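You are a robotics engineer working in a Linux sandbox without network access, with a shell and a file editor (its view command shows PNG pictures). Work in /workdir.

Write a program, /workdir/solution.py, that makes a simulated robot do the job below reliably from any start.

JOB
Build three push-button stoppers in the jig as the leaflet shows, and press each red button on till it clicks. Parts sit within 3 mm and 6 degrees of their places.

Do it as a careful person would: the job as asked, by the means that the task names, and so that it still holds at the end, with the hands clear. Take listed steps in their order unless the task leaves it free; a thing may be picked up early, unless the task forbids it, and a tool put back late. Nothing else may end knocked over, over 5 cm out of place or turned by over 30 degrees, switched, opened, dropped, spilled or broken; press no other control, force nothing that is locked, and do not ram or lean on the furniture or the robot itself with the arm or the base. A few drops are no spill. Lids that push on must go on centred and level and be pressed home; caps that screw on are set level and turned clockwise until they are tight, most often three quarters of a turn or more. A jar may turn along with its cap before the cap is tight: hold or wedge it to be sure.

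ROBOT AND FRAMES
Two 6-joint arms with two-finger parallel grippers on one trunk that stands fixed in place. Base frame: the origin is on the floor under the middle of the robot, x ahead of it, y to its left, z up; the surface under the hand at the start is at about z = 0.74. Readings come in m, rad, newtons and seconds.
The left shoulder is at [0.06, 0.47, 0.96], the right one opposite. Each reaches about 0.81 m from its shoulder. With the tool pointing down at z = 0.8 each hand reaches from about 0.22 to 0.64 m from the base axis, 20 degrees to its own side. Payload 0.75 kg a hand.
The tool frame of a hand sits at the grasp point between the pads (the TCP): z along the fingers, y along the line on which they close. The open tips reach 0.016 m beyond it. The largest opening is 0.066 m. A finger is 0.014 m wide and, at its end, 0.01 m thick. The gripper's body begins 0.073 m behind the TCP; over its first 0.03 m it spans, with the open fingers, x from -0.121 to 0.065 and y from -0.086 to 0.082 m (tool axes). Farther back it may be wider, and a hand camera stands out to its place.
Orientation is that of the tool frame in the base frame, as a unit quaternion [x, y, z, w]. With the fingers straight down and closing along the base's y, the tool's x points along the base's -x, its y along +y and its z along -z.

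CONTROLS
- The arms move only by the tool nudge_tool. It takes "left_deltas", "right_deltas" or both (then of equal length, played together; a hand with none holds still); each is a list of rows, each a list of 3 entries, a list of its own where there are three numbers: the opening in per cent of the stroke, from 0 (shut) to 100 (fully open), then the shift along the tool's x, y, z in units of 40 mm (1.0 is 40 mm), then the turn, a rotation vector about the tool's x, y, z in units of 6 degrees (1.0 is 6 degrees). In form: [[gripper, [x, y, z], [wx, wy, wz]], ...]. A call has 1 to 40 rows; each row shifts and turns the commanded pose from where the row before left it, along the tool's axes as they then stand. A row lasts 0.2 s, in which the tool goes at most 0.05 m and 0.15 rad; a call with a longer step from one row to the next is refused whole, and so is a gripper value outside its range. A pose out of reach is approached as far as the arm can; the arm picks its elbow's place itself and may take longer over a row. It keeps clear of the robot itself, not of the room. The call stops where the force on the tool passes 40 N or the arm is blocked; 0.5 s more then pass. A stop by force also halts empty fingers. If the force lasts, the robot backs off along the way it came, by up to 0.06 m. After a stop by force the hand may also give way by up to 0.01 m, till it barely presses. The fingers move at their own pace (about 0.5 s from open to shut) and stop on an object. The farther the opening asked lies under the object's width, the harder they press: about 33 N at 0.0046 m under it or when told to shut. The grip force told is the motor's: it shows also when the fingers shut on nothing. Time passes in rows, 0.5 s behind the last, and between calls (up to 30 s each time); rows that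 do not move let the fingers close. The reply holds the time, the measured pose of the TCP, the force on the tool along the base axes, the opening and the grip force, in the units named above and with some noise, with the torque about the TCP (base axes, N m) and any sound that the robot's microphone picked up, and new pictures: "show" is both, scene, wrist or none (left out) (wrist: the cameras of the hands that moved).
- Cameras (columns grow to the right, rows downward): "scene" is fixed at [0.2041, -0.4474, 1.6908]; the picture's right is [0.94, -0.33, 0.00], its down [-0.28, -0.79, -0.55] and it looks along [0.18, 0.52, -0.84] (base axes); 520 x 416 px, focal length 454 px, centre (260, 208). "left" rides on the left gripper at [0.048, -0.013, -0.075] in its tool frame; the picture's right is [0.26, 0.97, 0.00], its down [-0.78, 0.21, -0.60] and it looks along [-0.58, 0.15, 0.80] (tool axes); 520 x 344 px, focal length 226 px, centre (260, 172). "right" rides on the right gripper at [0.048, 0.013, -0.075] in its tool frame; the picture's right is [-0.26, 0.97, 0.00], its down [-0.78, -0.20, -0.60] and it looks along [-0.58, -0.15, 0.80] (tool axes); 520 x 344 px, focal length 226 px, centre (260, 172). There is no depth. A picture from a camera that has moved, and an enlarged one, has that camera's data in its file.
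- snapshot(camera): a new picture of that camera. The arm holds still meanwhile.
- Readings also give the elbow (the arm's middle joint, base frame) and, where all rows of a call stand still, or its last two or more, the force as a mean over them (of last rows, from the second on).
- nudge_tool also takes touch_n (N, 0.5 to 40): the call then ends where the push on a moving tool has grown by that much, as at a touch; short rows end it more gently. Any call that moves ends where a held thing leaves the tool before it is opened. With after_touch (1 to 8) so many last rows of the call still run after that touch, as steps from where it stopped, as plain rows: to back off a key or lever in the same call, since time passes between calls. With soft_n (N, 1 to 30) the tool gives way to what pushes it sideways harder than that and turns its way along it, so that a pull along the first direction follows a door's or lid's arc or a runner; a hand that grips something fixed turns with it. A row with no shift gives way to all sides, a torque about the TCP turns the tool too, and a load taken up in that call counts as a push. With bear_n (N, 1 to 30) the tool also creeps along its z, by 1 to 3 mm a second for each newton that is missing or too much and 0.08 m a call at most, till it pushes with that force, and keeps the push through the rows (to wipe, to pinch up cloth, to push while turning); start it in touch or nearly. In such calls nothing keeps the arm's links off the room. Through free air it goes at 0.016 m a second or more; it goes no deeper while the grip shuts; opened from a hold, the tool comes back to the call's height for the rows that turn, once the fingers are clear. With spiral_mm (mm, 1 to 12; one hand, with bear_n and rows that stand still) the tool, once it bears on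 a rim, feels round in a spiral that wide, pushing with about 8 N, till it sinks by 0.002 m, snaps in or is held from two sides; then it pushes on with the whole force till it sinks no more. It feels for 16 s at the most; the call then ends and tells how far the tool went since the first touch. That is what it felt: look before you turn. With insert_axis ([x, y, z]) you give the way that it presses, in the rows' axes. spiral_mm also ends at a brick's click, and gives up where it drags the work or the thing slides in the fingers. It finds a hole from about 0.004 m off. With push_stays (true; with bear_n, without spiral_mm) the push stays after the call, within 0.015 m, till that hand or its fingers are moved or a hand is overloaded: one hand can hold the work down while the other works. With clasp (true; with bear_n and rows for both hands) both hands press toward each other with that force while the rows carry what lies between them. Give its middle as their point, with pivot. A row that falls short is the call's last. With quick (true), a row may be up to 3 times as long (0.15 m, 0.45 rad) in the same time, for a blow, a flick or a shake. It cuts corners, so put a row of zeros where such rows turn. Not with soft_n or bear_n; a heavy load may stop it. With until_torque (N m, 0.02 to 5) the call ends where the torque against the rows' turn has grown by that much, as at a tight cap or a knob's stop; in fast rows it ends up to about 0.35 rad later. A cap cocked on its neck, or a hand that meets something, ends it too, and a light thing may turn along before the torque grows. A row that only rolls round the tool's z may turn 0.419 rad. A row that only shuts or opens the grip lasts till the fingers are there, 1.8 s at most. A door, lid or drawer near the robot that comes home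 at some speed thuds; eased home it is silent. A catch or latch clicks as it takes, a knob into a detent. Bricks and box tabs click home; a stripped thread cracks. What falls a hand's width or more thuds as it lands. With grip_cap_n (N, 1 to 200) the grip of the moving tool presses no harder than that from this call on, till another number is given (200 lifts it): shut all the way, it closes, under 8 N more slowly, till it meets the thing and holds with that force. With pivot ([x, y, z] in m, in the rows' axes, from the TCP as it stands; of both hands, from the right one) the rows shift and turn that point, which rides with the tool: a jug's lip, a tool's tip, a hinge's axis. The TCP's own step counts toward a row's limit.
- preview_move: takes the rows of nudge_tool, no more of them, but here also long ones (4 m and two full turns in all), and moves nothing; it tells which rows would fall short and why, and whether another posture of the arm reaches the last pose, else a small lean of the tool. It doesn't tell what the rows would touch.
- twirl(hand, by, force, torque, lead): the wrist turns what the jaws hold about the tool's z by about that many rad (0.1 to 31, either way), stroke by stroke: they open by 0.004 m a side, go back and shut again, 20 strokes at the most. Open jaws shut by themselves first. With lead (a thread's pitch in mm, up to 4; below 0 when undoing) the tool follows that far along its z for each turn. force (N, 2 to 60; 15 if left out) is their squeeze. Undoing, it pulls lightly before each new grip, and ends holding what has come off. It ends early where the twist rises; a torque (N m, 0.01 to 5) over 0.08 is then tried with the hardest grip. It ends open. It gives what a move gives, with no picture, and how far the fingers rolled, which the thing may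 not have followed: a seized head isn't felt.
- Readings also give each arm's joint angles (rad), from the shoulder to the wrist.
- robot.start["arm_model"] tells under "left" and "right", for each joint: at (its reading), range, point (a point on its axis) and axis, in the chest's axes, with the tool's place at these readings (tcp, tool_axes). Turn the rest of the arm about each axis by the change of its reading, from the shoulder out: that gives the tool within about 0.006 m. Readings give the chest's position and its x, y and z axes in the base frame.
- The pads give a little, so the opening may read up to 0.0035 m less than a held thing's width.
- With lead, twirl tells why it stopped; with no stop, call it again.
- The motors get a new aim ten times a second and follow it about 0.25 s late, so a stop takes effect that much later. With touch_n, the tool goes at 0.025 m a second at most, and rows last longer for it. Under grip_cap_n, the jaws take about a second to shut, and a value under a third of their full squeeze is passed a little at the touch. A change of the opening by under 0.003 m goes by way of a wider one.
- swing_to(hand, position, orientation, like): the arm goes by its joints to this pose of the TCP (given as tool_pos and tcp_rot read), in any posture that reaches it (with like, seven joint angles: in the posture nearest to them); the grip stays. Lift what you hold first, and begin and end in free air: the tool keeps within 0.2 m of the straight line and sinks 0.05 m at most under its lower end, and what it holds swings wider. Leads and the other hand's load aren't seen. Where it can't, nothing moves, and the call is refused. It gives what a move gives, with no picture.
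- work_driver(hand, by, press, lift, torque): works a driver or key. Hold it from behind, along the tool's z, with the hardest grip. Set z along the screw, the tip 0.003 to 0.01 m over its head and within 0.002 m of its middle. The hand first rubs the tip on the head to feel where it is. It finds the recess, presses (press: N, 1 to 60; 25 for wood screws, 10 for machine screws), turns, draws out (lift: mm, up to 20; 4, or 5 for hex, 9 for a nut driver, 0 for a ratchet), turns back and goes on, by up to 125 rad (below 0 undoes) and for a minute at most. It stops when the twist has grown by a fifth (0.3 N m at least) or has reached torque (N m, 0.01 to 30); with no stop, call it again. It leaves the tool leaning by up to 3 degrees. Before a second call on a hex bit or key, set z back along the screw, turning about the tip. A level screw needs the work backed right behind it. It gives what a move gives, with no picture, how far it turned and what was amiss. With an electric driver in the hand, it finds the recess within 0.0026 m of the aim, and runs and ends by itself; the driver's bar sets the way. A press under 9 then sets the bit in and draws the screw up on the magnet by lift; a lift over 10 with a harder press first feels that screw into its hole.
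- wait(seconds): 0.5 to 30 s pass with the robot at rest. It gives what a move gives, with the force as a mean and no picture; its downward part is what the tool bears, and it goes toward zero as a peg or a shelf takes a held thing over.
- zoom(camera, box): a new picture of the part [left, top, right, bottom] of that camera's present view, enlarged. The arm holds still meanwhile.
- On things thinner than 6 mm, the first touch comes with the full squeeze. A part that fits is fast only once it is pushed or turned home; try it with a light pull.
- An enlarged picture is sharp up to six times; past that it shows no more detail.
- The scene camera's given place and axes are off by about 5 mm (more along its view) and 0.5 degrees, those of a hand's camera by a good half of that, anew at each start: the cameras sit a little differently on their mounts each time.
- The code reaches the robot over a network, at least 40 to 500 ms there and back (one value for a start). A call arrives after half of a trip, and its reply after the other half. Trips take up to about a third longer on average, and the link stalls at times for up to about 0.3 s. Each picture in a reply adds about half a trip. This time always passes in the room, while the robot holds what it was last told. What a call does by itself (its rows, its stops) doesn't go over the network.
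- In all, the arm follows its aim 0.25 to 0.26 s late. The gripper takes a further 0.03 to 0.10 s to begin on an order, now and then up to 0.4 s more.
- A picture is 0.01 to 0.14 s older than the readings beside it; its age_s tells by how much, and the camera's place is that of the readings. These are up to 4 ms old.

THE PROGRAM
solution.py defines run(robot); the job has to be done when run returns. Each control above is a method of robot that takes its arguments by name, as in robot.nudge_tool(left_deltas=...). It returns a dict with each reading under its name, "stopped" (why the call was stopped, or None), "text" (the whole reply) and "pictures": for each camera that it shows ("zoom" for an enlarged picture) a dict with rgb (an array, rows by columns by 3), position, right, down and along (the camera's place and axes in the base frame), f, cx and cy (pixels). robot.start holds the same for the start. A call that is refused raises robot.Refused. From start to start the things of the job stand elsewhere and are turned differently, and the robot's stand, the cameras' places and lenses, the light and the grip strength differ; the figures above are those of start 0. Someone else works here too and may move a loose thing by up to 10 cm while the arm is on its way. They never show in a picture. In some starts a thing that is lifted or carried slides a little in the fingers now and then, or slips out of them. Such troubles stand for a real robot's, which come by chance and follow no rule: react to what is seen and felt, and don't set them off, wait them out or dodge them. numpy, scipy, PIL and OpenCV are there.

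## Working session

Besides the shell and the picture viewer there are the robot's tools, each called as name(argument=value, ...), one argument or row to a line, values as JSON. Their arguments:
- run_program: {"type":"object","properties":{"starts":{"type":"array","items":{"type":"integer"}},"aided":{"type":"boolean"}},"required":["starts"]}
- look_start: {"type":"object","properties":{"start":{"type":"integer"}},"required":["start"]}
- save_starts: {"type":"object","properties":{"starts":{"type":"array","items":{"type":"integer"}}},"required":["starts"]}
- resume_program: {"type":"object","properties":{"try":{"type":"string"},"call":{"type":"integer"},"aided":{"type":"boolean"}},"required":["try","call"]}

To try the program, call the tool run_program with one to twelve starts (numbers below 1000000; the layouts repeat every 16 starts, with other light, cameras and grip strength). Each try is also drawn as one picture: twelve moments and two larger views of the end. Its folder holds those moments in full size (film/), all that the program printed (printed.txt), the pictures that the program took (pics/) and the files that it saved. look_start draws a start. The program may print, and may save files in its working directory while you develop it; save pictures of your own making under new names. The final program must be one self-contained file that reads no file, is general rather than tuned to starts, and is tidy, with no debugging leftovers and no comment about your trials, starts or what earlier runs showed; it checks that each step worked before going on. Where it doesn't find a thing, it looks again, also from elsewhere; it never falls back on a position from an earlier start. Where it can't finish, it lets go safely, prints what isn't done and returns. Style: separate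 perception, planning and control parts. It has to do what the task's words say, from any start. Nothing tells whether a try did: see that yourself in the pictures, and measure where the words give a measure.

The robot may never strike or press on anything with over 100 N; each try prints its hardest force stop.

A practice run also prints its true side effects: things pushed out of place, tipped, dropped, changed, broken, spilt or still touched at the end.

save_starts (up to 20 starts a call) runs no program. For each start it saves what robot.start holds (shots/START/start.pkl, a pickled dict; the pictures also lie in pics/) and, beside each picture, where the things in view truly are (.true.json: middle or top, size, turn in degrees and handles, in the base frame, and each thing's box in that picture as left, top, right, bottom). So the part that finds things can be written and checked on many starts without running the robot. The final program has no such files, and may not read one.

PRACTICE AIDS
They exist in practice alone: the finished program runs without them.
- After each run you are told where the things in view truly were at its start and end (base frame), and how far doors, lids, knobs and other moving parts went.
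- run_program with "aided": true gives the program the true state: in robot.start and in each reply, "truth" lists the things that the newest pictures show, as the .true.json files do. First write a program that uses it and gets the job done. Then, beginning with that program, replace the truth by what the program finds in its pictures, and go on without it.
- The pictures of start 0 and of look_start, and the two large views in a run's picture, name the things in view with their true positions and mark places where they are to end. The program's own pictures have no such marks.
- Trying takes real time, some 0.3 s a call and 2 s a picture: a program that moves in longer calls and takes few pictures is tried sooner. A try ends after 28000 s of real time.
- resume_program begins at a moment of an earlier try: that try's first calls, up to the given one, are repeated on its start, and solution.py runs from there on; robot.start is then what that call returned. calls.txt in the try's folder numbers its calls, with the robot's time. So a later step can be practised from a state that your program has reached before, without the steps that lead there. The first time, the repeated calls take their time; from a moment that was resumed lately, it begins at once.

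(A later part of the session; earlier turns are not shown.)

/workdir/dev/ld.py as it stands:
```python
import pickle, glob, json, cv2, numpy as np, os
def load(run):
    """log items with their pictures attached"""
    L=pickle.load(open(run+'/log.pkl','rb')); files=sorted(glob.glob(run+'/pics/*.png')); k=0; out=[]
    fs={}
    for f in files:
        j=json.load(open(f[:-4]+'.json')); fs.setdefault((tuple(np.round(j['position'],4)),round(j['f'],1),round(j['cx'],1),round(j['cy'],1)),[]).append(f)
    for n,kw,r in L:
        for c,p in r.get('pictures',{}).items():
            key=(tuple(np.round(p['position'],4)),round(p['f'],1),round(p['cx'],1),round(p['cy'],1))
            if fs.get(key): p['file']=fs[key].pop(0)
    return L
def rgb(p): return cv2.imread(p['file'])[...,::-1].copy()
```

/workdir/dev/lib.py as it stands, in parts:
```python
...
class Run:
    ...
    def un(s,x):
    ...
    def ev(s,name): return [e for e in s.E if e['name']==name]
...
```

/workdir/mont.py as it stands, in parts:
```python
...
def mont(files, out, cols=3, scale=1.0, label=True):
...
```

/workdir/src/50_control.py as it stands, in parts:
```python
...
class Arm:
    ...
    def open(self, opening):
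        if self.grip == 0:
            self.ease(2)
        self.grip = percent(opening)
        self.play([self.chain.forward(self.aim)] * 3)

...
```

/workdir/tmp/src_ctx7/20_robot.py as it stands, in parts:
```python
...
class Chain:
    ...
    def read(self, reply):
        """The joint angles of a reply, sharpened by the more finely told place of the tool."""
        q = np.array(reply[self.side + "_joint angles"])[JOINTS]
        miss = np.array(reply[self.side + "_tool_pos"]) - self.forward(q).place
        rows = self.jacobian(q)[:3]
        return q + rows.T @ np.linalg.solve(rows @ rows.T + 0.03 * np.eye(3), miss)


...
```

run_program(
  starts=[60,61,62,63,64,65,66,67,68,69],
)

```text
start 60: the program ran to its end; ended at 783 s after 438 calls; force stops 0; side effects: none; picture: runs/036_start60/film.png
truly, at the start (base frame, m): stopper valve middle [0.335, 0.158, 0.765], turned 62.0 degrees; valve seal middle [0.376, 0.361, 0.746], turned -42.0 degrees; stopper body middle [0.481, 0.254, 0.76], turned 124.0 degrees; button spring middle [0.544, -0.076, 0.751], turned 87.0 degrees; stopper valve middle [0.31, 0.062, 0.765], turned -63.0 degrees; valve seal middle [0.436, 0.139, 0.746], turned -19.0 degrees; stopper body middle [0.514, 0.04, 0.76], turned 107.0 degrees; button spring middle [0.286, -0.146, 0.751], turned -155.0 degrees; stopper valve middle [0.533, 0.132, 0.765], turned 4.0 degrees; valve seal middle [0.252, 0.338, 0.746], turned -148.0 degrees; stopper body middle [0.547, -0.254, 0.76], turned 1.0 degrees; button spring middle [0.397, -0.327, 0.751], turned -68.0 degrees; push button middle [0.583, -0.414, 0.746], turned -132.0 degrees; push button middle [0.521, -0.129, 0.746], turned 18.0 degrees; push button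 middle [0.449, -0.24, 0.746], turned -135.0 degrees; blue handled key middle [0.54, 0.495, 0.779], turned 0.0 degrees
truly, at the end (base frame, m): stopper body middle [0.389, 0.025, 0.781], turned 98.0 degrees; valve seal middle [0.39, -0.06, 0.764], turned -37.0 degrees; stopper body middle [0.391, -0.06, 0.781], turned 92.0 degrees; stopper valve middle [0.391, -0.06, 0.779], turned -18.0 degrees; stopper body middle [0.391, -0.145, 0.781], turned 22.0 degrees; push button middle [0.391, -0.06, 0.804], turned -94.0 degrees; push button middle [0.389, 0.025, 0.804], turned 40.0 degrees; push button middle [0.391, -0.145, 0.804], turned -135.0 degrees; screw base middle [0.37, 0.64, 0.758], turned -90.0 degrees; silvered liner middle [0.54, 0.63, 0.829], turned 90.0 degrees; blue handled key middle [0.54, 0.495, 0.779], turned 0.0 degrees
All three stoppers are built and clicked.

start 61: the program ran to its end; ended at 795 s after 414 calls; force stops 0; side effects: none; picture: runs/036_start61/film.png
truly, at the start (base frame, m): stopper valve middle [0.421, 0.362, 0.765], turned -53.0 degrees; valve seal middle [0.402, 0.286, 0.746], turned 0.0 degrees; stopper body middle [0.51, 0.058, 0.76], turned -33.0 degrees; button spring middle [0.459, -0.169, 0.751], turned -173.0 degrees; stopper valve middle [0.351, 0.195, 0.765], turned 163.0 degrees; valve seal middle [0.293, 0.107, 0.746], turned 140.0 degrees; stopper body middle [0.336, -0.286, 0.76], turned 59.0 degrees; button spring middle [0.509, -0.185, 0.751], turned 51.0 degrees; stopper valve middle [0.279, 0.191, 0.765], turned -84.0 degrees; valve seal middle [0.483, -0.035, 0.746], turned -83.0 degrees; stopper body middle [0.297, -0.124, 0.76], turned 51.0 degrees; button spring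 middle [0.475, -0.305, 0.751], turned -43.0 degrees; push button middle [0.291, 0.028, 0.746], turned 119.0 degrees; push button middle [0.422, -0.258, 0.746], turned 6.0 degrees; push button middle [0.596, -0.32, 0.746], turned 1.0 degrees
truly, at the end (base frame, m): stopper valve middle [0.39, -0.145, 0.779], turned 171.0 degrees; stopper body middle [0.39, 0.026, 0.781], turned -43.0 degrees; button spring middle [0.391, -0.06, 0.786], turned -129.0 degrees; stopper body middle [0.39, -0.061, 0.781], turned 76.0 degrees; push button middle [0.391, 0.025, 0.804], turned 113.0 degrees; push button middle [0.39, -0.061, 0.804], turned 37.0 degrees; screw base middle [0.37, 0.64, 0.758], turned -90.0 degrees; silvered liner middle [0.54, 0.63, 0.829], turned 90.0 degrees; blue handled key middle [0.54, 0.495, 0.779], turned 0.0 degrees
All three stoppers are built and clicked.

start 62: the program ran to its end; ended at 819 s after 476 calls; force stops 0; side effects: none; picture: runs/036_start62/film.png
truly, at the start (base frame, m): stopper valve middle [0.274, 0.46, 0.765], turned 149.0 degrees; valve seal middle [0.54, 0.277, 0.746], turned 22.0 degrees; stopper body middle [0.314, 0.252, 0.76], turned -138.0 degrees; button spring middle [0.504, -0.087, 0.751], turned 104.0 degrees; stopper valve middle [0.314, 0.548, 0.765], turned 151.0 degrees; valve seal middle [0.492, 0.59, 0.746], turned -128.0 degrees; stopper body middle [0.477, 0.389, 0.76], turned -81.0 degrees; button spring middle [0.298, -0.147, 0.751], turned 60.0 degrees; stopper valve middle [0.541, 0.194, 0.765], turned -137.0 degrees; valve seal middle [0.44, 0.479, 0.746], turned -115.0 degrees; stopper body middle [0.633, 0.342, 0.76], turned 168.0 degrees; button spring middle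 [0.359, -0.106, 0.751], turned 1.0 degrees; push button middle [0.324, -0.045, 0.746], turned -29.0 degrees; push button middle [0.53, 0.032, 0.746], turned 64.0 degrees; push button middle [0.265, 0.118, 0.746], turned 158.0 degrees; leaflet middle [0.77, 0.044, 0.873], turned -96.0 degrees
truly, at the end (base frame, m): stopper body middle [0.39, 0.14, 0.781], turned -142.0 degrees; button spring middle [0.391, 0.056, 0.786], turned 122.0 degrees; stopper valve middle [0.39, 0.225, 0.779], turned 98.0 degrees; valve seal middle [0.391, 0.055, 0.764], turned 166.0 degrees; stopper body middle [0.391, 0.056, 0.781], turned -121.0 degrees; valve seal middle [0.39, 0.14, 0.764], turned -160.0 degrees; stopper body middle [0.39, 0.225, 0.781], turned 146.0 degrees; push button middle [0.39, 0.14, 0.804], turned -9.0 degrees; push button middle [0.39, 0.055, 0.804], turned 55.0 degrees; push button middle [0.39, 0.225, 0.804], turned 165.0 degrees; ribbed pressure screw middle [0.325, 0.715, 0.753], turned -90.0 degrees; blue handled key middle [0.54, 0.695, 0.779], turned 0.0 degrees; screw base middle [0.37, 0.84, 0.758], turned -90.0 degrees; silvered liner middle [0.54, 0.83, 0.829], turned 90.0 degrees
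Looking again, as a valve is not where it was.
All three stoppers are built and clicked.

start 63: the program ran to its end; ended at 881 s after 465 calls; force stops 0; side effects: none; picture: runs/036_start63/film.png
truly, at the start (base frame, m): stopper valve middle [0.507, 0.115, 0.765], turned -61.0 degrees; valve seal middle [0.282, 0.025, 0.746], turned -173.0 degrees; stopper body middle [0.297, -0.109, 0.76], turned 114.0 degrees; button spring middle [0.587, 0.049, 0.751], turned -22.0 degrees; stopper valve middle [0.327, 0.249, 0.765], turned -175.0 degrees; valve seal middle [0.359, 0.174, 0.746], turned 47.0 degrees; stopper body middle [0.362, -0.288, 0.76], turned -168.0 degrees; button spring middle [0.475, -0.214, 0.751], turned 159.0 degrees; stopper valve middle [0.474, 0.19, 0.765], turned -3.0 degrees; valve seal middle [0.589, 0.271, 0.746], turned 5.0 degrees; stopper body middle [0.513, -0.05, 0.76], turned -129.0 degrees; button spring middle [0.436, -0.359, 0.751], turned -98.0 degrees; push button middle [0.602, -0.158, 0.746], turned 99.0 degrees; push button middle [0.473, -0.432, 0.746], turned -33.0 degrees; push button middle [0.301, -0.203, 0.746], turned -6.0 degrees
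truly, at the end (base frame, m): stopper body middle [0.39, -0.061, 0.781], turned 124.0 degrees; button spring middle [0.39, 0.026, 0.786], turned -63.0 degrees; stopper body middle [0.39, -0.145, 0.781], turned -154.0 degrees; valve seal middle [0.39, -0.061, 0.764], turned -33.0 degrees; stopper body middle [0.39, 0.025, 0.781], turned -116.0 degrees; push button middle [0.391, 0.026, 0.804], turned 126.0 degrees; push button middle [0.39, -0.061, 0.804], turned 14.0 degrees; push button middle [0.39, -0.145, 0.804], turned -9.0 degrees; ribbed pressure screw middle [0.325, 0.515, 0.753], turned -90.0 degrees; screw base middle [0.37, 0.64, 0.758], turned -90.0 degrees; silvered liner middle [0.54, 0.63, 0.829], turned 90.0 degrees; blue handled key middle [0.54, 0.495, 0.779], turned 0.0 degrees; parts block middle [0.302, 0.83, 0.746], turned -90.0 degrees
Looking again, as a valve is not where it was.
All three stoppers are built and clicked.

start 64: the program ran to its end; ended at 1585 s after 824 calls; force stops 0; side effects: none; picture: runs/036_start64/film.png
truly, at the start (base frame, m): stopper valve middle [0.337, 0.426, 0.765], turned 36.0 degrees; valve seal middle [0.517, 0.176, 0.746], turned -111.0 degrees; stopper body middle [0.41, 0.278, 0.76], turned 9.0 degrees; button spring middle [0.396, -0.154, 0.751], turned -143.0 degrees; stopper valve middle [0.608, 0.211, 0.765], turned -72.0 degrees; valve seal middle [0.664, 0.324, 0.746], turned 94.0 degrees; stopper body middle [0.345, -0.078, 0.76], turned -3.0 degrees; button spring middle [0.558, -0.066, 0.751], turned 16.0 degrees; stopper valve middle [0.603, 0.054, 0.765], turned 33.0 degrees; valve seal middle [0.494, 0.297, 0.746], turned -173.0 degrees; stopper body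 middle [0.623, -0.222, 0.76], turned 177.0 degrees; button spring middle [0.394, -0.239, 0.751], turned -16.0 degrees; push button middle [0.351, -0.161, 0.746], turned -99.0 degrees; push button middle [0.461, -0.225, 0.746], turned 172.0 degrees; push button middle [0.474, -0.301, 0.746], turned -73.0 degrees
truly, at the end (base frame, m): stopper body middle [0.44, 0.125, 0.781], turned -4.0 degrees; stopper body middle [0.44, 0.041, 0.781], turned 5.0 degrees; button spring middle [0.44, 0.127, 0.786], turned 21.0 degrees; stopper body middle [0.44, -0.044, 0.781], turned -157.0 degrees; push button middle [0.351, -0.161, 0.746], turned -99.0 degrees; push button middle [0.441, 0.04, 0.804], turned 178.0 degrees; push button middle [0.44, -0.044, 0.804], turned -47.0 degrees; ribbed pressure screw middle [0.375, 0.615, 0.753], turned -90.0 degrees; screw base middle [0.42, 0.74, 0.758], turned -90.0 degrees; blue handled key middle [0.59, 0.595, 0.779], turned 0.0 degrees
Looking again, as a button is not where it was.
Looking again, as a button is not where it was.
Looking again, as a button is not where it was.
Looking again, as a button is not where it was.
Looking again, as a button is not where it was.
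Looking again, as a button is not where it was.
Looking again, as a button is not where it was.
Looking again, as a button is not where it was.
Looking again, as a button is not where it was.
Looking again, as a button is not where it was.
Looking again, as a button is not where it was.
Looking again, as a button is not where it was.
Stopped, as a button is not where it was.
Not done: 1 of the 3 stoppers have no button.

start 65: the program ran to its end; ended at 934 s after 459 calls; force stops 0; side effects: none; picture: runs/036_start65/film.png
truly, at the start (base frame, m): stopper valve middle [0.479, 0.326, 0.765], turned 140.0 degrees; valve seal middle [0.503, 0.127, 0.746], turned 171.0 degrees; stopper body middle [0.311, 0.159, 0.76], turned -26.0 degrees; button spring middle [0.465, -0.046, 0.751], turned -4.0 degrees; stopper valve middle [0.499, 0.039, 0.765], turned -38.0 degrees; valve seal middle [0.421, 0.18, 0.746], turned -168.0 degrees; stopper body middle [0.499, -0.131, 0.76], turned 119.0 degrees; button spring middle [0.281, -0.117, 0.751], turned -113.0 degrees; stopper valve middle [0.574, 0.069, 0.765], turned 108.0 degrees; valve seal middle [0.331, 0.31, 0.746], turned -132.0 degrees; stopper body middle [0.528, -0.381, 0.76], turned -159.0 degrees; button spring middle [0.271, -0.347, 0.751], turned -24.0 degrees; push button middle [0.452, -0.289, 0.746], turned -94.0 degrees; push button middle [0.4, -0.426, 0.746], turned 117.0 degrees; push button middle [0.335, -0.307, 0.746], turned -124.0 degrees
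truly, at the end (base frame, m): stopper body middle [0.391, 0.024, 0.781], turned -28.0 degrees; stopper body middle [0.39, -0.145, 0.781], turned 125.0 degrees; stopper body middle [0.39, -0.06, 0.781], turned -118.0 degrees; push button middle [0.391, 0.025, 0.804], turned -63.0 degrees; push button middle [0.391, -0.06, 0.804], turned 160.0 degrees; push button middle [0.391, -0.145, 0.804], turned -110.0 degrees; ribbed pressure screw middle [0.325, 0.515, 0.753], turned -90.0 degrees; screw base middle [0.37, 0.64, 0.758], turned -90.0 degrees; silvered liner middle [0.54, 0.63, 0.829], turned 90.0 degrees; blue handled key middle [0.54, 0.495, 0.779], turned 0.0 degrees; parts block middle [0.302, 0.83, 0.746], turned -90.0 degrees
Looking again, as a valve is not where it was.
All three stoppers are built and clicked.

start 66: the program ran to its end; ended at 856 s after 431 calls; force stops 0; side effects: none; picture: runs/036_start66/film.png
truly, at the start (base frame, m): stopper valve middle [0.524, 0.384, 0.765], turned 162.0 degrees; valve seal middle [0.27, 0.181, 0.746], turned 91.0 degrees; stopper body middle [0.462, 0.1, 0.76], turned -16.0 degrees; button spring middle [0.362, -0.147, 0.751], turned 171.0 degrees; stopper valve middle [0.433, 0.347, 0.765], turned 11.0 degrees; valve seal middle [0.344, 0.503, 0.746], turned -147.0 degrees; stopper body middle [0.482, 0.006, 0.76], turned -139.0 degrees; button spring middle [0.471, -0.223, 0.751], turned -115.0 degrees; stopper valve middle [0.532, 0.224, 0.765], turned 70.0 degrees; valve seal middle [0.433, 0.267, 0.746], turned -107.0 degrees; stopper body middle [0.467, -0.129, 0.76], turned -145.0 degrees; button spring middle [0.377, -0.198, 0.751], turned 103.0 degrees; push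 button middle [0.298, -0.201, 0.746], turned 42.0 degrees; push button middle [0.243, 0.072, 0.746], turned 39.0 degrees; push button middle [0.247, -0.301, 0.746], turned 79.0 degrees; leaflet middle [0.735, 0.094, 0.873], turned -84.0 degrees
truly, at the end (base frame, m): stopper valve middle [0.339, 0.09, 0.779], turned 118.0 degrees; stopper body middle [0.34, 0.175, 0.781], turned -19.0 degrees; stopper valve middle [0.34, 0.175, 0.779], turned -17.0 degrees; stopper body middle [0.339, 0.089, 0.781], turned -145.0 degrees; button spring middle [0.34, 0.089, 0.786], turned -83.0 degrees; stopper valve middle [0.34, 0.006, 0.779], turned 37.0 degrees; stopper body middle [0.34, 0.005, 0.781], turned -126.0 degrees; push button middle [0.339, 0.09, 0.804], turned 12.0 degrees; push button middle [0.34, 0.175, 0.804], turned -2.0 degrees; push button middle [0.34, 0.006, 0.804], turned 96.0 degrees; blue handled key middle [0.49, 0.645, 0.779], turned 0.0 degrees; screw base middle [0.32, 0.79, 0.758], turned -90.0 degrees; silvered liner middle [0.49, 0.78, 0.829], turned 90.0 degrees
All three stoppers are built and clicked.

start 67: the program ran to its end; ended at 811 s after 413 calls; force stops 0; side effects: none; picture: runs/036_start67/film.png
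truly, at the start (base frame, m): stopper valve middle [0.268, 0.215, 0.765], turned 121.0 degrees; valve seal middle [0.328, 0.319, 0.746], turned 58.0 degrees; stopper body middle [0.5, 0.028, 0.76], turned 75.0 degrees; button spring middle [0.294, -0.188, 0.751], turned 165.0 degrees; stopper valve middle [0.613, 0.359, 0.765], turned 157.0 degrees; valve seal middle [0.491, 0.178, 0.746], turned 65.0 degrees; stopper body middle [0.442, -0.154, 0.76], turned -104.0 degrees; button spring middle [0.444, -0.236, 0.751], turned 160.0 degrees; stopper valve middle [0.336, 0.476, 0.765], turned 36.0 degrees; valve seal middle [0.413, 0.247, 0.746], turned 101.0 degrees; stopper body middle [0.316, 0.123, 0.76], turned 111.0 degrees; button spring middle [0.261, -0.078, 0.751], turned 163.0 degrees; push button middle [0.569, -0.127, 0.746], turned -152.0 degrees; push button middle [0.299, 0.039, 0.746], turned 120.0 degrees; push button middle [0.367, -0.243, 0.746], turned 77.0 degrees
truly, at the end (base frame, m): stopper body middle [0.391, 0.04, 0.781], turned 66.0 degrees; valve seal middle [0.391, -0.045, 0.764], turned 42.0 degrees; stopper body middle [0.391, -0.045, 0.781], turned -91.0 degrees; stopper body middle [0.39, 0.125, 0.781], turned 103.0 degrees; button spring middle [0.39, 0.125, 0.786], turned 141.0 degrees; push button middle [0.39, 0.04, 0.804], turned -129.0 degrees; push button middle [0.39, 0.125, 0.804], turned 120.0 degrees; push button middle [0.391, -0.045, 0.804], turned 92.0 degrees; ribbed pressure screw middle [0.325, 0.615, 0.753], turned -90.0 degrees; blue handled key middle [0.54, 0.595, 0.779], turned 0.0 degrees; screw base middle [0.37, 0.74, 0.758], turned -90.0 degrees; silvered liner middle [0.54, 0.73, 0.829], turned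 90.0 degrees
All three stoppers are built and clicked.

start 68: the program ran to its end; ended at 699 s after 422 calls; force stops 0; side effects: none; picture: runs/036_start68/film.png
truly, at the start (base frame, m): stopper valve middle [0.468, 0.397, 0.765], turned 146.0 degrees; valve seal middle [0.345, 0.375, 0.746], turned 78.0 degrees; stopper body middle [0.567, 0.15, 0.76], turned 161.0 degrees; button spring middle [0.341, -0.124, 0.751], turned 4.0 degrees; stopper valve middle [0.33, 0.459, 0.765], turned 148.0 degrees; valve seal middle [0.466, 0.481, 0.746], turned -170.0 degrees; stopper body middle [0.296, 0.251, 0.76], turned -79.0 degrees; button spring middle [0.498, 0.104, 0.751], turned 30.0 degrees; stopper valve middle [0.296, 0.043, 0.765], turned 53.0 degrees; valve seal middle [0.306, 0.118, 0.746], turned 24.0 degrees; stopper body middle [0.524, -0.082, 0.76], turned 151.0 degrees; button spring middle [0.296, -0.101, 0.751], turned -128.0 degrees; push button middle [0.543, 0.033, 0.746], turned 128.0 degrees; push button middle [0.482, 0.21, 0.746], turned -53.0 degrees; push button middle [0.406, -0.08, 0.746], turned 5.0 degrees; blue handled key middle [0.54, 0.695, 0.779], turned 0.0 degrees
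truly, at the end (base frame, m): stopper body middle [0.39, 0.225, 0.781], turned 154.0 degrees; valve seal middle [0.39, 0.225, 0.764], turned 151.0 degrees; stopper body middle [0.39, 0.141, 0.781], turned -82.0 degrees; stopper body middle [0.391, 0.055, 0.781], turned 168.0 degrees; button spring middle [0.389, 0.141, 0.786], turned -91.0 degrees; push button middle [0.39, 0.14, 0.804], turned 124.0 degrees; push button middle [0.391, 0.225, 0.804], turned -58.0 degrees; push button middle [0.39, 0.056, 0.804], turned 14.0 degrees; ribbed pressure screw middle [0.325, 0.715, 0.753], turned -90.0 degrees; blue handled key middle [0.54, 0.695, 0.779], turned 0.0 degrees; screw base middle [0.37, 0.84, 0.758], turned -90.0 degrees; silvered liner middle [0.54, 0.83, 0.829], turned 90.0 degrees
All three stoppers are built and clicked.

start 69: the program ran to its end; ended at 1112 s after 500 calls; force stops 0; side effects: none; picture: runs/036_start69/film.png
truly, at the start (base frame, m): stopper valve middle [0.379, 0.394, 0.765], turned 59.0 degrees; valve seal middle [0.304, 0.271, 0.746], turned -29.0 degrees; stopper body middle [0.302, 0.137, 0.76], turned -74.0 degrees; button spring middle [0.344, -0.23, 0.751], turned 162.0 degrees; stopper valve middle [0.406, 0.292, 0.765], turned -106.0 degrees; valve seal middle [0.459, 0.448, 0.746], turned -72.0 degrees; stopper body middle [0.509, 0.082, 0.76], turned -156.0 degrees; button spring middle [0.629, -0.085, 0.751], turned 160.0 degrees; stopper valve middle [0.597, 0.5, 0.765], turned -175.0 degrees; valve seal middle [0.672, 0.26, 0.746], turned -169.0 degrees; stopper body middle [0.553, -0.067, 0.76], turned -177.0 degrees; button spring middle [0.442, -0.196, 0.751], turned -9.0 degrees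; push button middle [0.329, -0.151, 0.746], turned -159.0 degrees; push button middle [0.393, -0.127, 0.746], turned -174.0 degrees; push button middle [0.315, 0.06, 0.746], turned 83.0 degrees
truly, at the end (base frame, m): stopper body middle [0.39, 0.089, 0.781], turned -85.0 degrees; stopper body middle [0.39, 0.174, 0.781], turned -158.0 degrees; stopper body middle [0.391, 0.006, 0.781], turned -161.0 degrees; button spring middle [0.391, 0.09, 0.786], turned 45.0 degrees; push button middle [0.391, 0.006, 0.804], turned -154.0 degrees; push button middle [0.39, 0.089, 0.804], turned -130.0 degrees; push button middle [0.391, 0.175, 0.804], turned 55.0 degrees; ribbed pressure screw middle [0.325, 0.665, 0.753], turned -90.0 degrees; blue handled key middle [0.54, 0.645, 0.779], turned 0.0 degrees; screw base middle [0.37, 0.79, 0.758], turned -90.0 degrees; silvered liner middle [0.54, 0.78, 0.829], turned 90.0 degrees
Looking again, as there is no seal in the fingers.
All three stoppers are built and clicked.
```

```bash
cd /workdir; for s in 64; do ls runs/036_start$s | head; ls runs/036_start$s/pics | grep png | tail -22 | tr '\n' ' '; tail -12 runs/036_start$s/calls.txt | tr '\n' ';'; done; head -c 900 dev/replay.py; cat mont.py
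```

```text
calls.txt
film
film.png
pics
printed.txt
solution.py
831_right.png 833_right.png 835_right.png 837_right.png 839_right.png 841_right.png 846_zoom.png 850_left.png 852_left.png 854_left.png 856_left.png 858_left.png 860_left.png 862_left.png 864_left.png 867_right.png 869_right.png 871_right.png 873_right.png 875_right.png 877_right.png 881_zoom.png 813 1547.7 s nudge_tool;814 1547.8 s snapshot;815 1549.9 s nudge_tool;816 1550.0 s snapshot;817 1567.2 s nudge_tool;818 1574.0 s nudge_tool;819 1574.9 s swing_to;820 1575.0 s zoom;821 1576.1 s nudge_tool;822 1577.6 s nudge_tool;823 1578.4 s swing_to;824 1585.2 s nudge_tool;"""python3 dev/replay.py runs/NNN_startS : rebuild events.pkl by feeding the run's own solution.py its logged replies"""
import sys,os,pickle; sys.path.insert(0,'/workdir/dev')
from ld import load,rgb
run=os.path.abspath(sys.argv[1]); L=load(run)
def full(r):
    r=dict(r); r['pictures']={c:dict(p,rgb=rgb(p)) for c,p in r['pictures'].items() if 'file' in p}; return r
class R:
    class Refused(Exception): pass
    start=full(L[0][2]); i=0
    def __getattr__(s,n):
        def f(**kw):
            s.i+=1; assert L[s.i][0]==n,(s.i,n,L[s.i][0]); return full(L[s.i][2])
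        return f
src=open(run+'/solution.py').read().replace("isinstance(x,Planner): return","isinstance(x,Planner) or callable(x): return").replace("_pk.dump(_RB.items,open('log.pkl','wb')); ","")
os.chdir(run); g={'__name__':'__main__'}; exec(compile(src,'solution.py','exec'),globals()); run_=globals()['run']; run_(R())
import sys, cv2, numpy as np
def mont(files, out, cols=3, scale=1.0, label=True):
    ims=[cv2.imread(f) if isinstance(f,str) else f for f in files]
    ims=[cv2.resize(i,None,fx=scale,fy=scale,interpolation=cv2.INTER_AREA if scale<1 else cv2.INTER_CUBIC) for i in ims]
    h=max(i.shape[0] for i in ims); w=max(i.shape[1] for i in ims)
    rows=(len(ims)+cols-1)//cols
    M=np.zeros((rows*h,cols*w,3),np.uint8)
    for k,i in enumerate(ims):
        if label and isinstance(files[k],str):
            t=files[k].split('/')[-1][:-4] if 'shots' not in files[k] else files[k].split('/')[1]
            cv2.putText(i,t,(3,14),cv2.FONT_HERSHEY_SIMPLEX,0.5,(0,255,255),1)
        M[k//cols*h:k//cols*h+i.shape[0],k%cols*w:k%cols*w+i.shape[1]]=i
    cv2.imwrite(out,M)
if __name__=='__main__':
    mont(sys.argv[4:], sys.argv[1], int(sys.argv[2]), float(sys.argv[3]))
```

```bash
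cd /workdir && Z=$(ls runs/036_start64/pics/*zoom.png | tail -3); echo $Z; python3 mont.py tmp/a.png 3 1 $Z; cat runs/036_start64/pics/881_zoom.json | tr -d ' \n' | head -c 700; echo; for s in 62 63 65 69; do echo $s; awk '{print $1,$4}' runs/036_start$s/calls.txt | grep -E "zoom|snapshot" | awk '{printf "%s%s ", $1, substr($2,1,1)}' | cut -c1-520; echo; done
```

```text
runs/036_start64/pics/809_zoom.png runs/036_start64/pics/846_zoom.png runs/036_start64/pics/881_zoom.png
{"position":[0.2843,-0.051,0.8736],"right":[0.791,0.5952,-0.1415],"down":[0.3204,-0.2059,0.9246],"along":[0.5211,-0.7768,-0.3536],"f":514.7,"cx":255.4,"cy":387.3,"age_s":0.126}
62
6z 7s 9s 11s 13s 15s 17s 19s 22z 23s 25s 27s 29s 31s 33s 35s 37z 38s 40z 41s 43s 45s 47s 49s 51s 53s 57s 59s 61s 63s 66s 68s 70s 72s 74s 76s 78s 80s 82s 84s 87z 89z 91z 95z 99s 101s 103s 105s 107s 109s 111s 113s 115s 117s 120s 122s 124s 126s 128z 130z 132z 136z 141z 145z 148z 154z 157z 162z 166z 169z 175z 178z 183z 187z 190z 196z 199z 204z 208z 211z 219z 222z 227z 231z 234z 242z 245z 250z 254z 257z 265z 268z 273z 277z 280z 288z 291z 296z 300z 303z 311z 314z 319z 323z 326z 334z 338z 343z 347z 350z 357z 361z 366z 370

63
6z 7s 9s 11s 13s 15s 17s 19s 22z 23s 25s 27s 29s 31s 33s 35s 39s 41s 43s 45s 47s 49s 51s 53s 56s 58s 60s 62s 64s 66s 69z 72z 75z 79z 84z 88z 91z 98z 101z 106z 110z 113z 119z 122z 127s 129s 131s 133s 135s 137s 140s 142s 144s 146s 148s 150s 152s 154s 156z 158z 160z 163z 166z 171z 175z 178z 184z 187z 192z 196z 199z 207z 211z 216z 220z 223z 231z 235z 240z 244z 247z 250z 253z 261z 265z 270z 274z 277z 285z 288z 293z 297z 300z 308z 311z 316z 320z 323z 331z 334z 339z 343z 346z 353z 356z 361z 365z 368z 375z 379z 384z 388z 3

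65
6z 7s 9s 11s 13s 15s 17s 19s 22z 23s 25s 27s 29s 31s 33s 35s 39s 41s 43s 45s 47s 49s 51s 53s 56s 58s 60s 62s 64s 66s 69z 71z 73z 75z 79z 84z 88z 91z 98z 101z 106z 110z 113z 119z 123z 128s 130s 132s 134s 136s 138s 140s 142s 145s 147s 149s 151s 153s 155s 158z 160z 162z 164z 167z 172z 176z 179z 185z 190z 195z 199z 202z 210z 213z 218z 222z 225z 233z 236z 241z 245z 248z 256z 260z 265z 269z 272z 280z 283z 288z 292z 295z 303z 307z 312z 316z 319z 327z 331z 336z 340z 343z 349z 352z 357z 361z 364z 371z 374z 379z 383z 386z 39

69
6z 7s 9s 11s 13s 15s 17s 19s 22z 23s 25s 27s 29s 31s 33s 35s 37z 38s 40z 41s 43s 45s 47s 49s 51s 53s 57s 59s 61s 63s 65s 67s 70s 72s 74s 76s 78s 80s 82s 84s 87z 89z 91z 95z 100z 104z 107z 113z 116z 121z 125z 128z 134z 137z 142z 146z 149z 156z 159z 164z 168z 171z 179z 182z 187z 191z 194z 202z 205z 216s 218s 220s 222s 224s 226s 228s 230s 233s 235s 237s 239s 241s 243s 245z 247z 249z 253z 258z 262z 265z 273z 276z 281z 285z 288z 296z 299z 304z 308z 311z 319z 323z 328z 332z 335z 343z 346z 351z 355z 358z 364z 367z 372z 37
```

View /workdir/tmp/a.png

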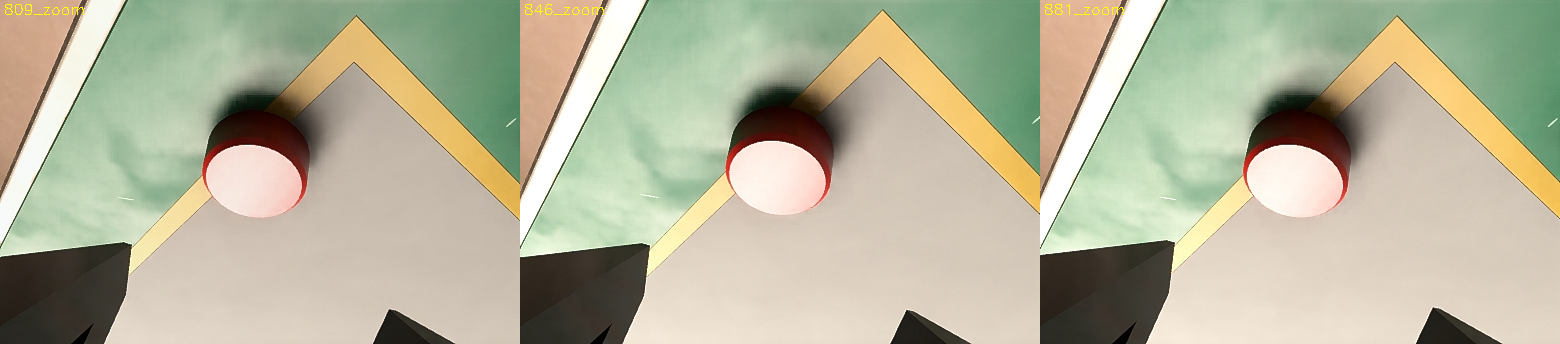

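```bash
cd /workdir && python3 - <<'EOF'
import glob,cv2,sys
from mont import mont
F=[]
for s,call in ((62,95),(63,122),(65,123),(69,205)):
    calls=[l.split() for l in open(f'runs/036_start{s}/calls.txt') if l.split()[-1] in('zoom','snapshot')]
    pics=sorted(f for f in glob.glob(f'runs/036_start{s}/pics/*.png') if not f.split('/')[-1].startswith('000'))
    i=[int(c[0]) for c in calls].index(call); print(s,len(calls),len(pics),pics[i]); F.append(pics[i])
mont(F,'tmp/a.png',4,.75)
EOF
```

```text
62 137 137 runs/036_start62/pics/122_zoom.png
63 129 129 runs/036_start63/pics/154_zoom.png
65 128 128 runs/036_start65/pics/155_zoom.png
69 141 141 runs/036_start69/pics/243_zoom.png
```

View /workdir/tmp/a.png

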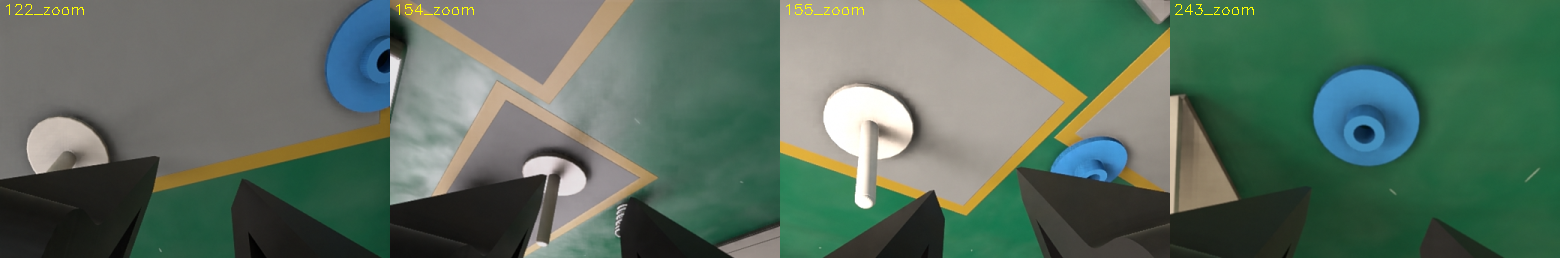

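```bash
cd /workdir && cat > tmp/c1.py <<'EOF'
import glob,re,collections
for f in sorted(glob.glob('runs/02[89]_*/calls.txt')+glob.glob('runs/03[02-9]_*/calls.txt')):
    s=''.join(l.split()[-1][0] for l in open(f) if l.split()[-1] in('zoom','snapshot'))
    m=re.match(r'((?:zs{0,7})*?zs{7})s{14}',s)
    t=m.group(1) if m else s[:60]
    t=re.sub('s+',lambda x:str(len(x.group())),t)
    if t!='z7z7': print(f.split('/')[1],int(f.split('start')[1].split('/')[0])%16,t,end=' | ')
EOF
python3 tmp/c1.py; cat > tmp/c2.py <<'EOF'
exec(open('dev/lib.py').read())
for run in sys.argv[1:]:
    R=Run(run); print(run)
    for e in R.ev('find_jig'): o=R.un(e['out']); print('  jig',e['call'],round(o[0],2),o[1] and o[1].place*1e3)
    print('  study',[(e['call'],e['out']) for e in R.ev('study_nests')])
EOF
python3 tmp/c2.py runs/035_start21 runs/034_start30
```

```text
028_start21 5 z7z7z1z7 | 028_start23 7 z1z1z7z7 | 028_start30 14 z7z7z1z7 | 029_start36 4 z7z7z1z7 | 029_start39 7 z1z1z7z7 | 030_start46 14 z7z7z1z7 | 032_start30 14 z7z7z1z7 | 033_start30 14 z7z7z1z7 | 034_start30 14 z7z7z1z7 | 035_start18 2 z7z7z7z7 | 035_start21 5 z7z7z1z7 | 036_start62 14 z7z7z1z7 | 036_start66 2 z7z1z7z7 | 036_start69 5 z7z7z1z7 | runs/035_start21
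  jig 8 1.66 [391.46 104.11   0.  ]
  jig 24 1.4 [385.45   8.32   0.  ]
  jig 39 0.7 [ 449.07 -186.46    0.  ]
  jig 42 2.08 [381.62  97.69   0.  ]
  jig 139 1.94 [390.52  98.93   0.  ]
  jig 155 1.42 [384.16  97.05   0.  ]
  study [(8, True), (24, False), (42, True), (139, True), (155, True)]
runs/034_start30
  jig 8 1.65 [381.41 144.56   0.  ]
  jig 24 1.26 [397.14  48.7    0.  ]
  jig 39 0.68 [528.68 -63.32   0.  ]
  jig 42 2.03 [401.68 146.41   0.  ]
  study [(8, True), (24, False), (42, True)]
```

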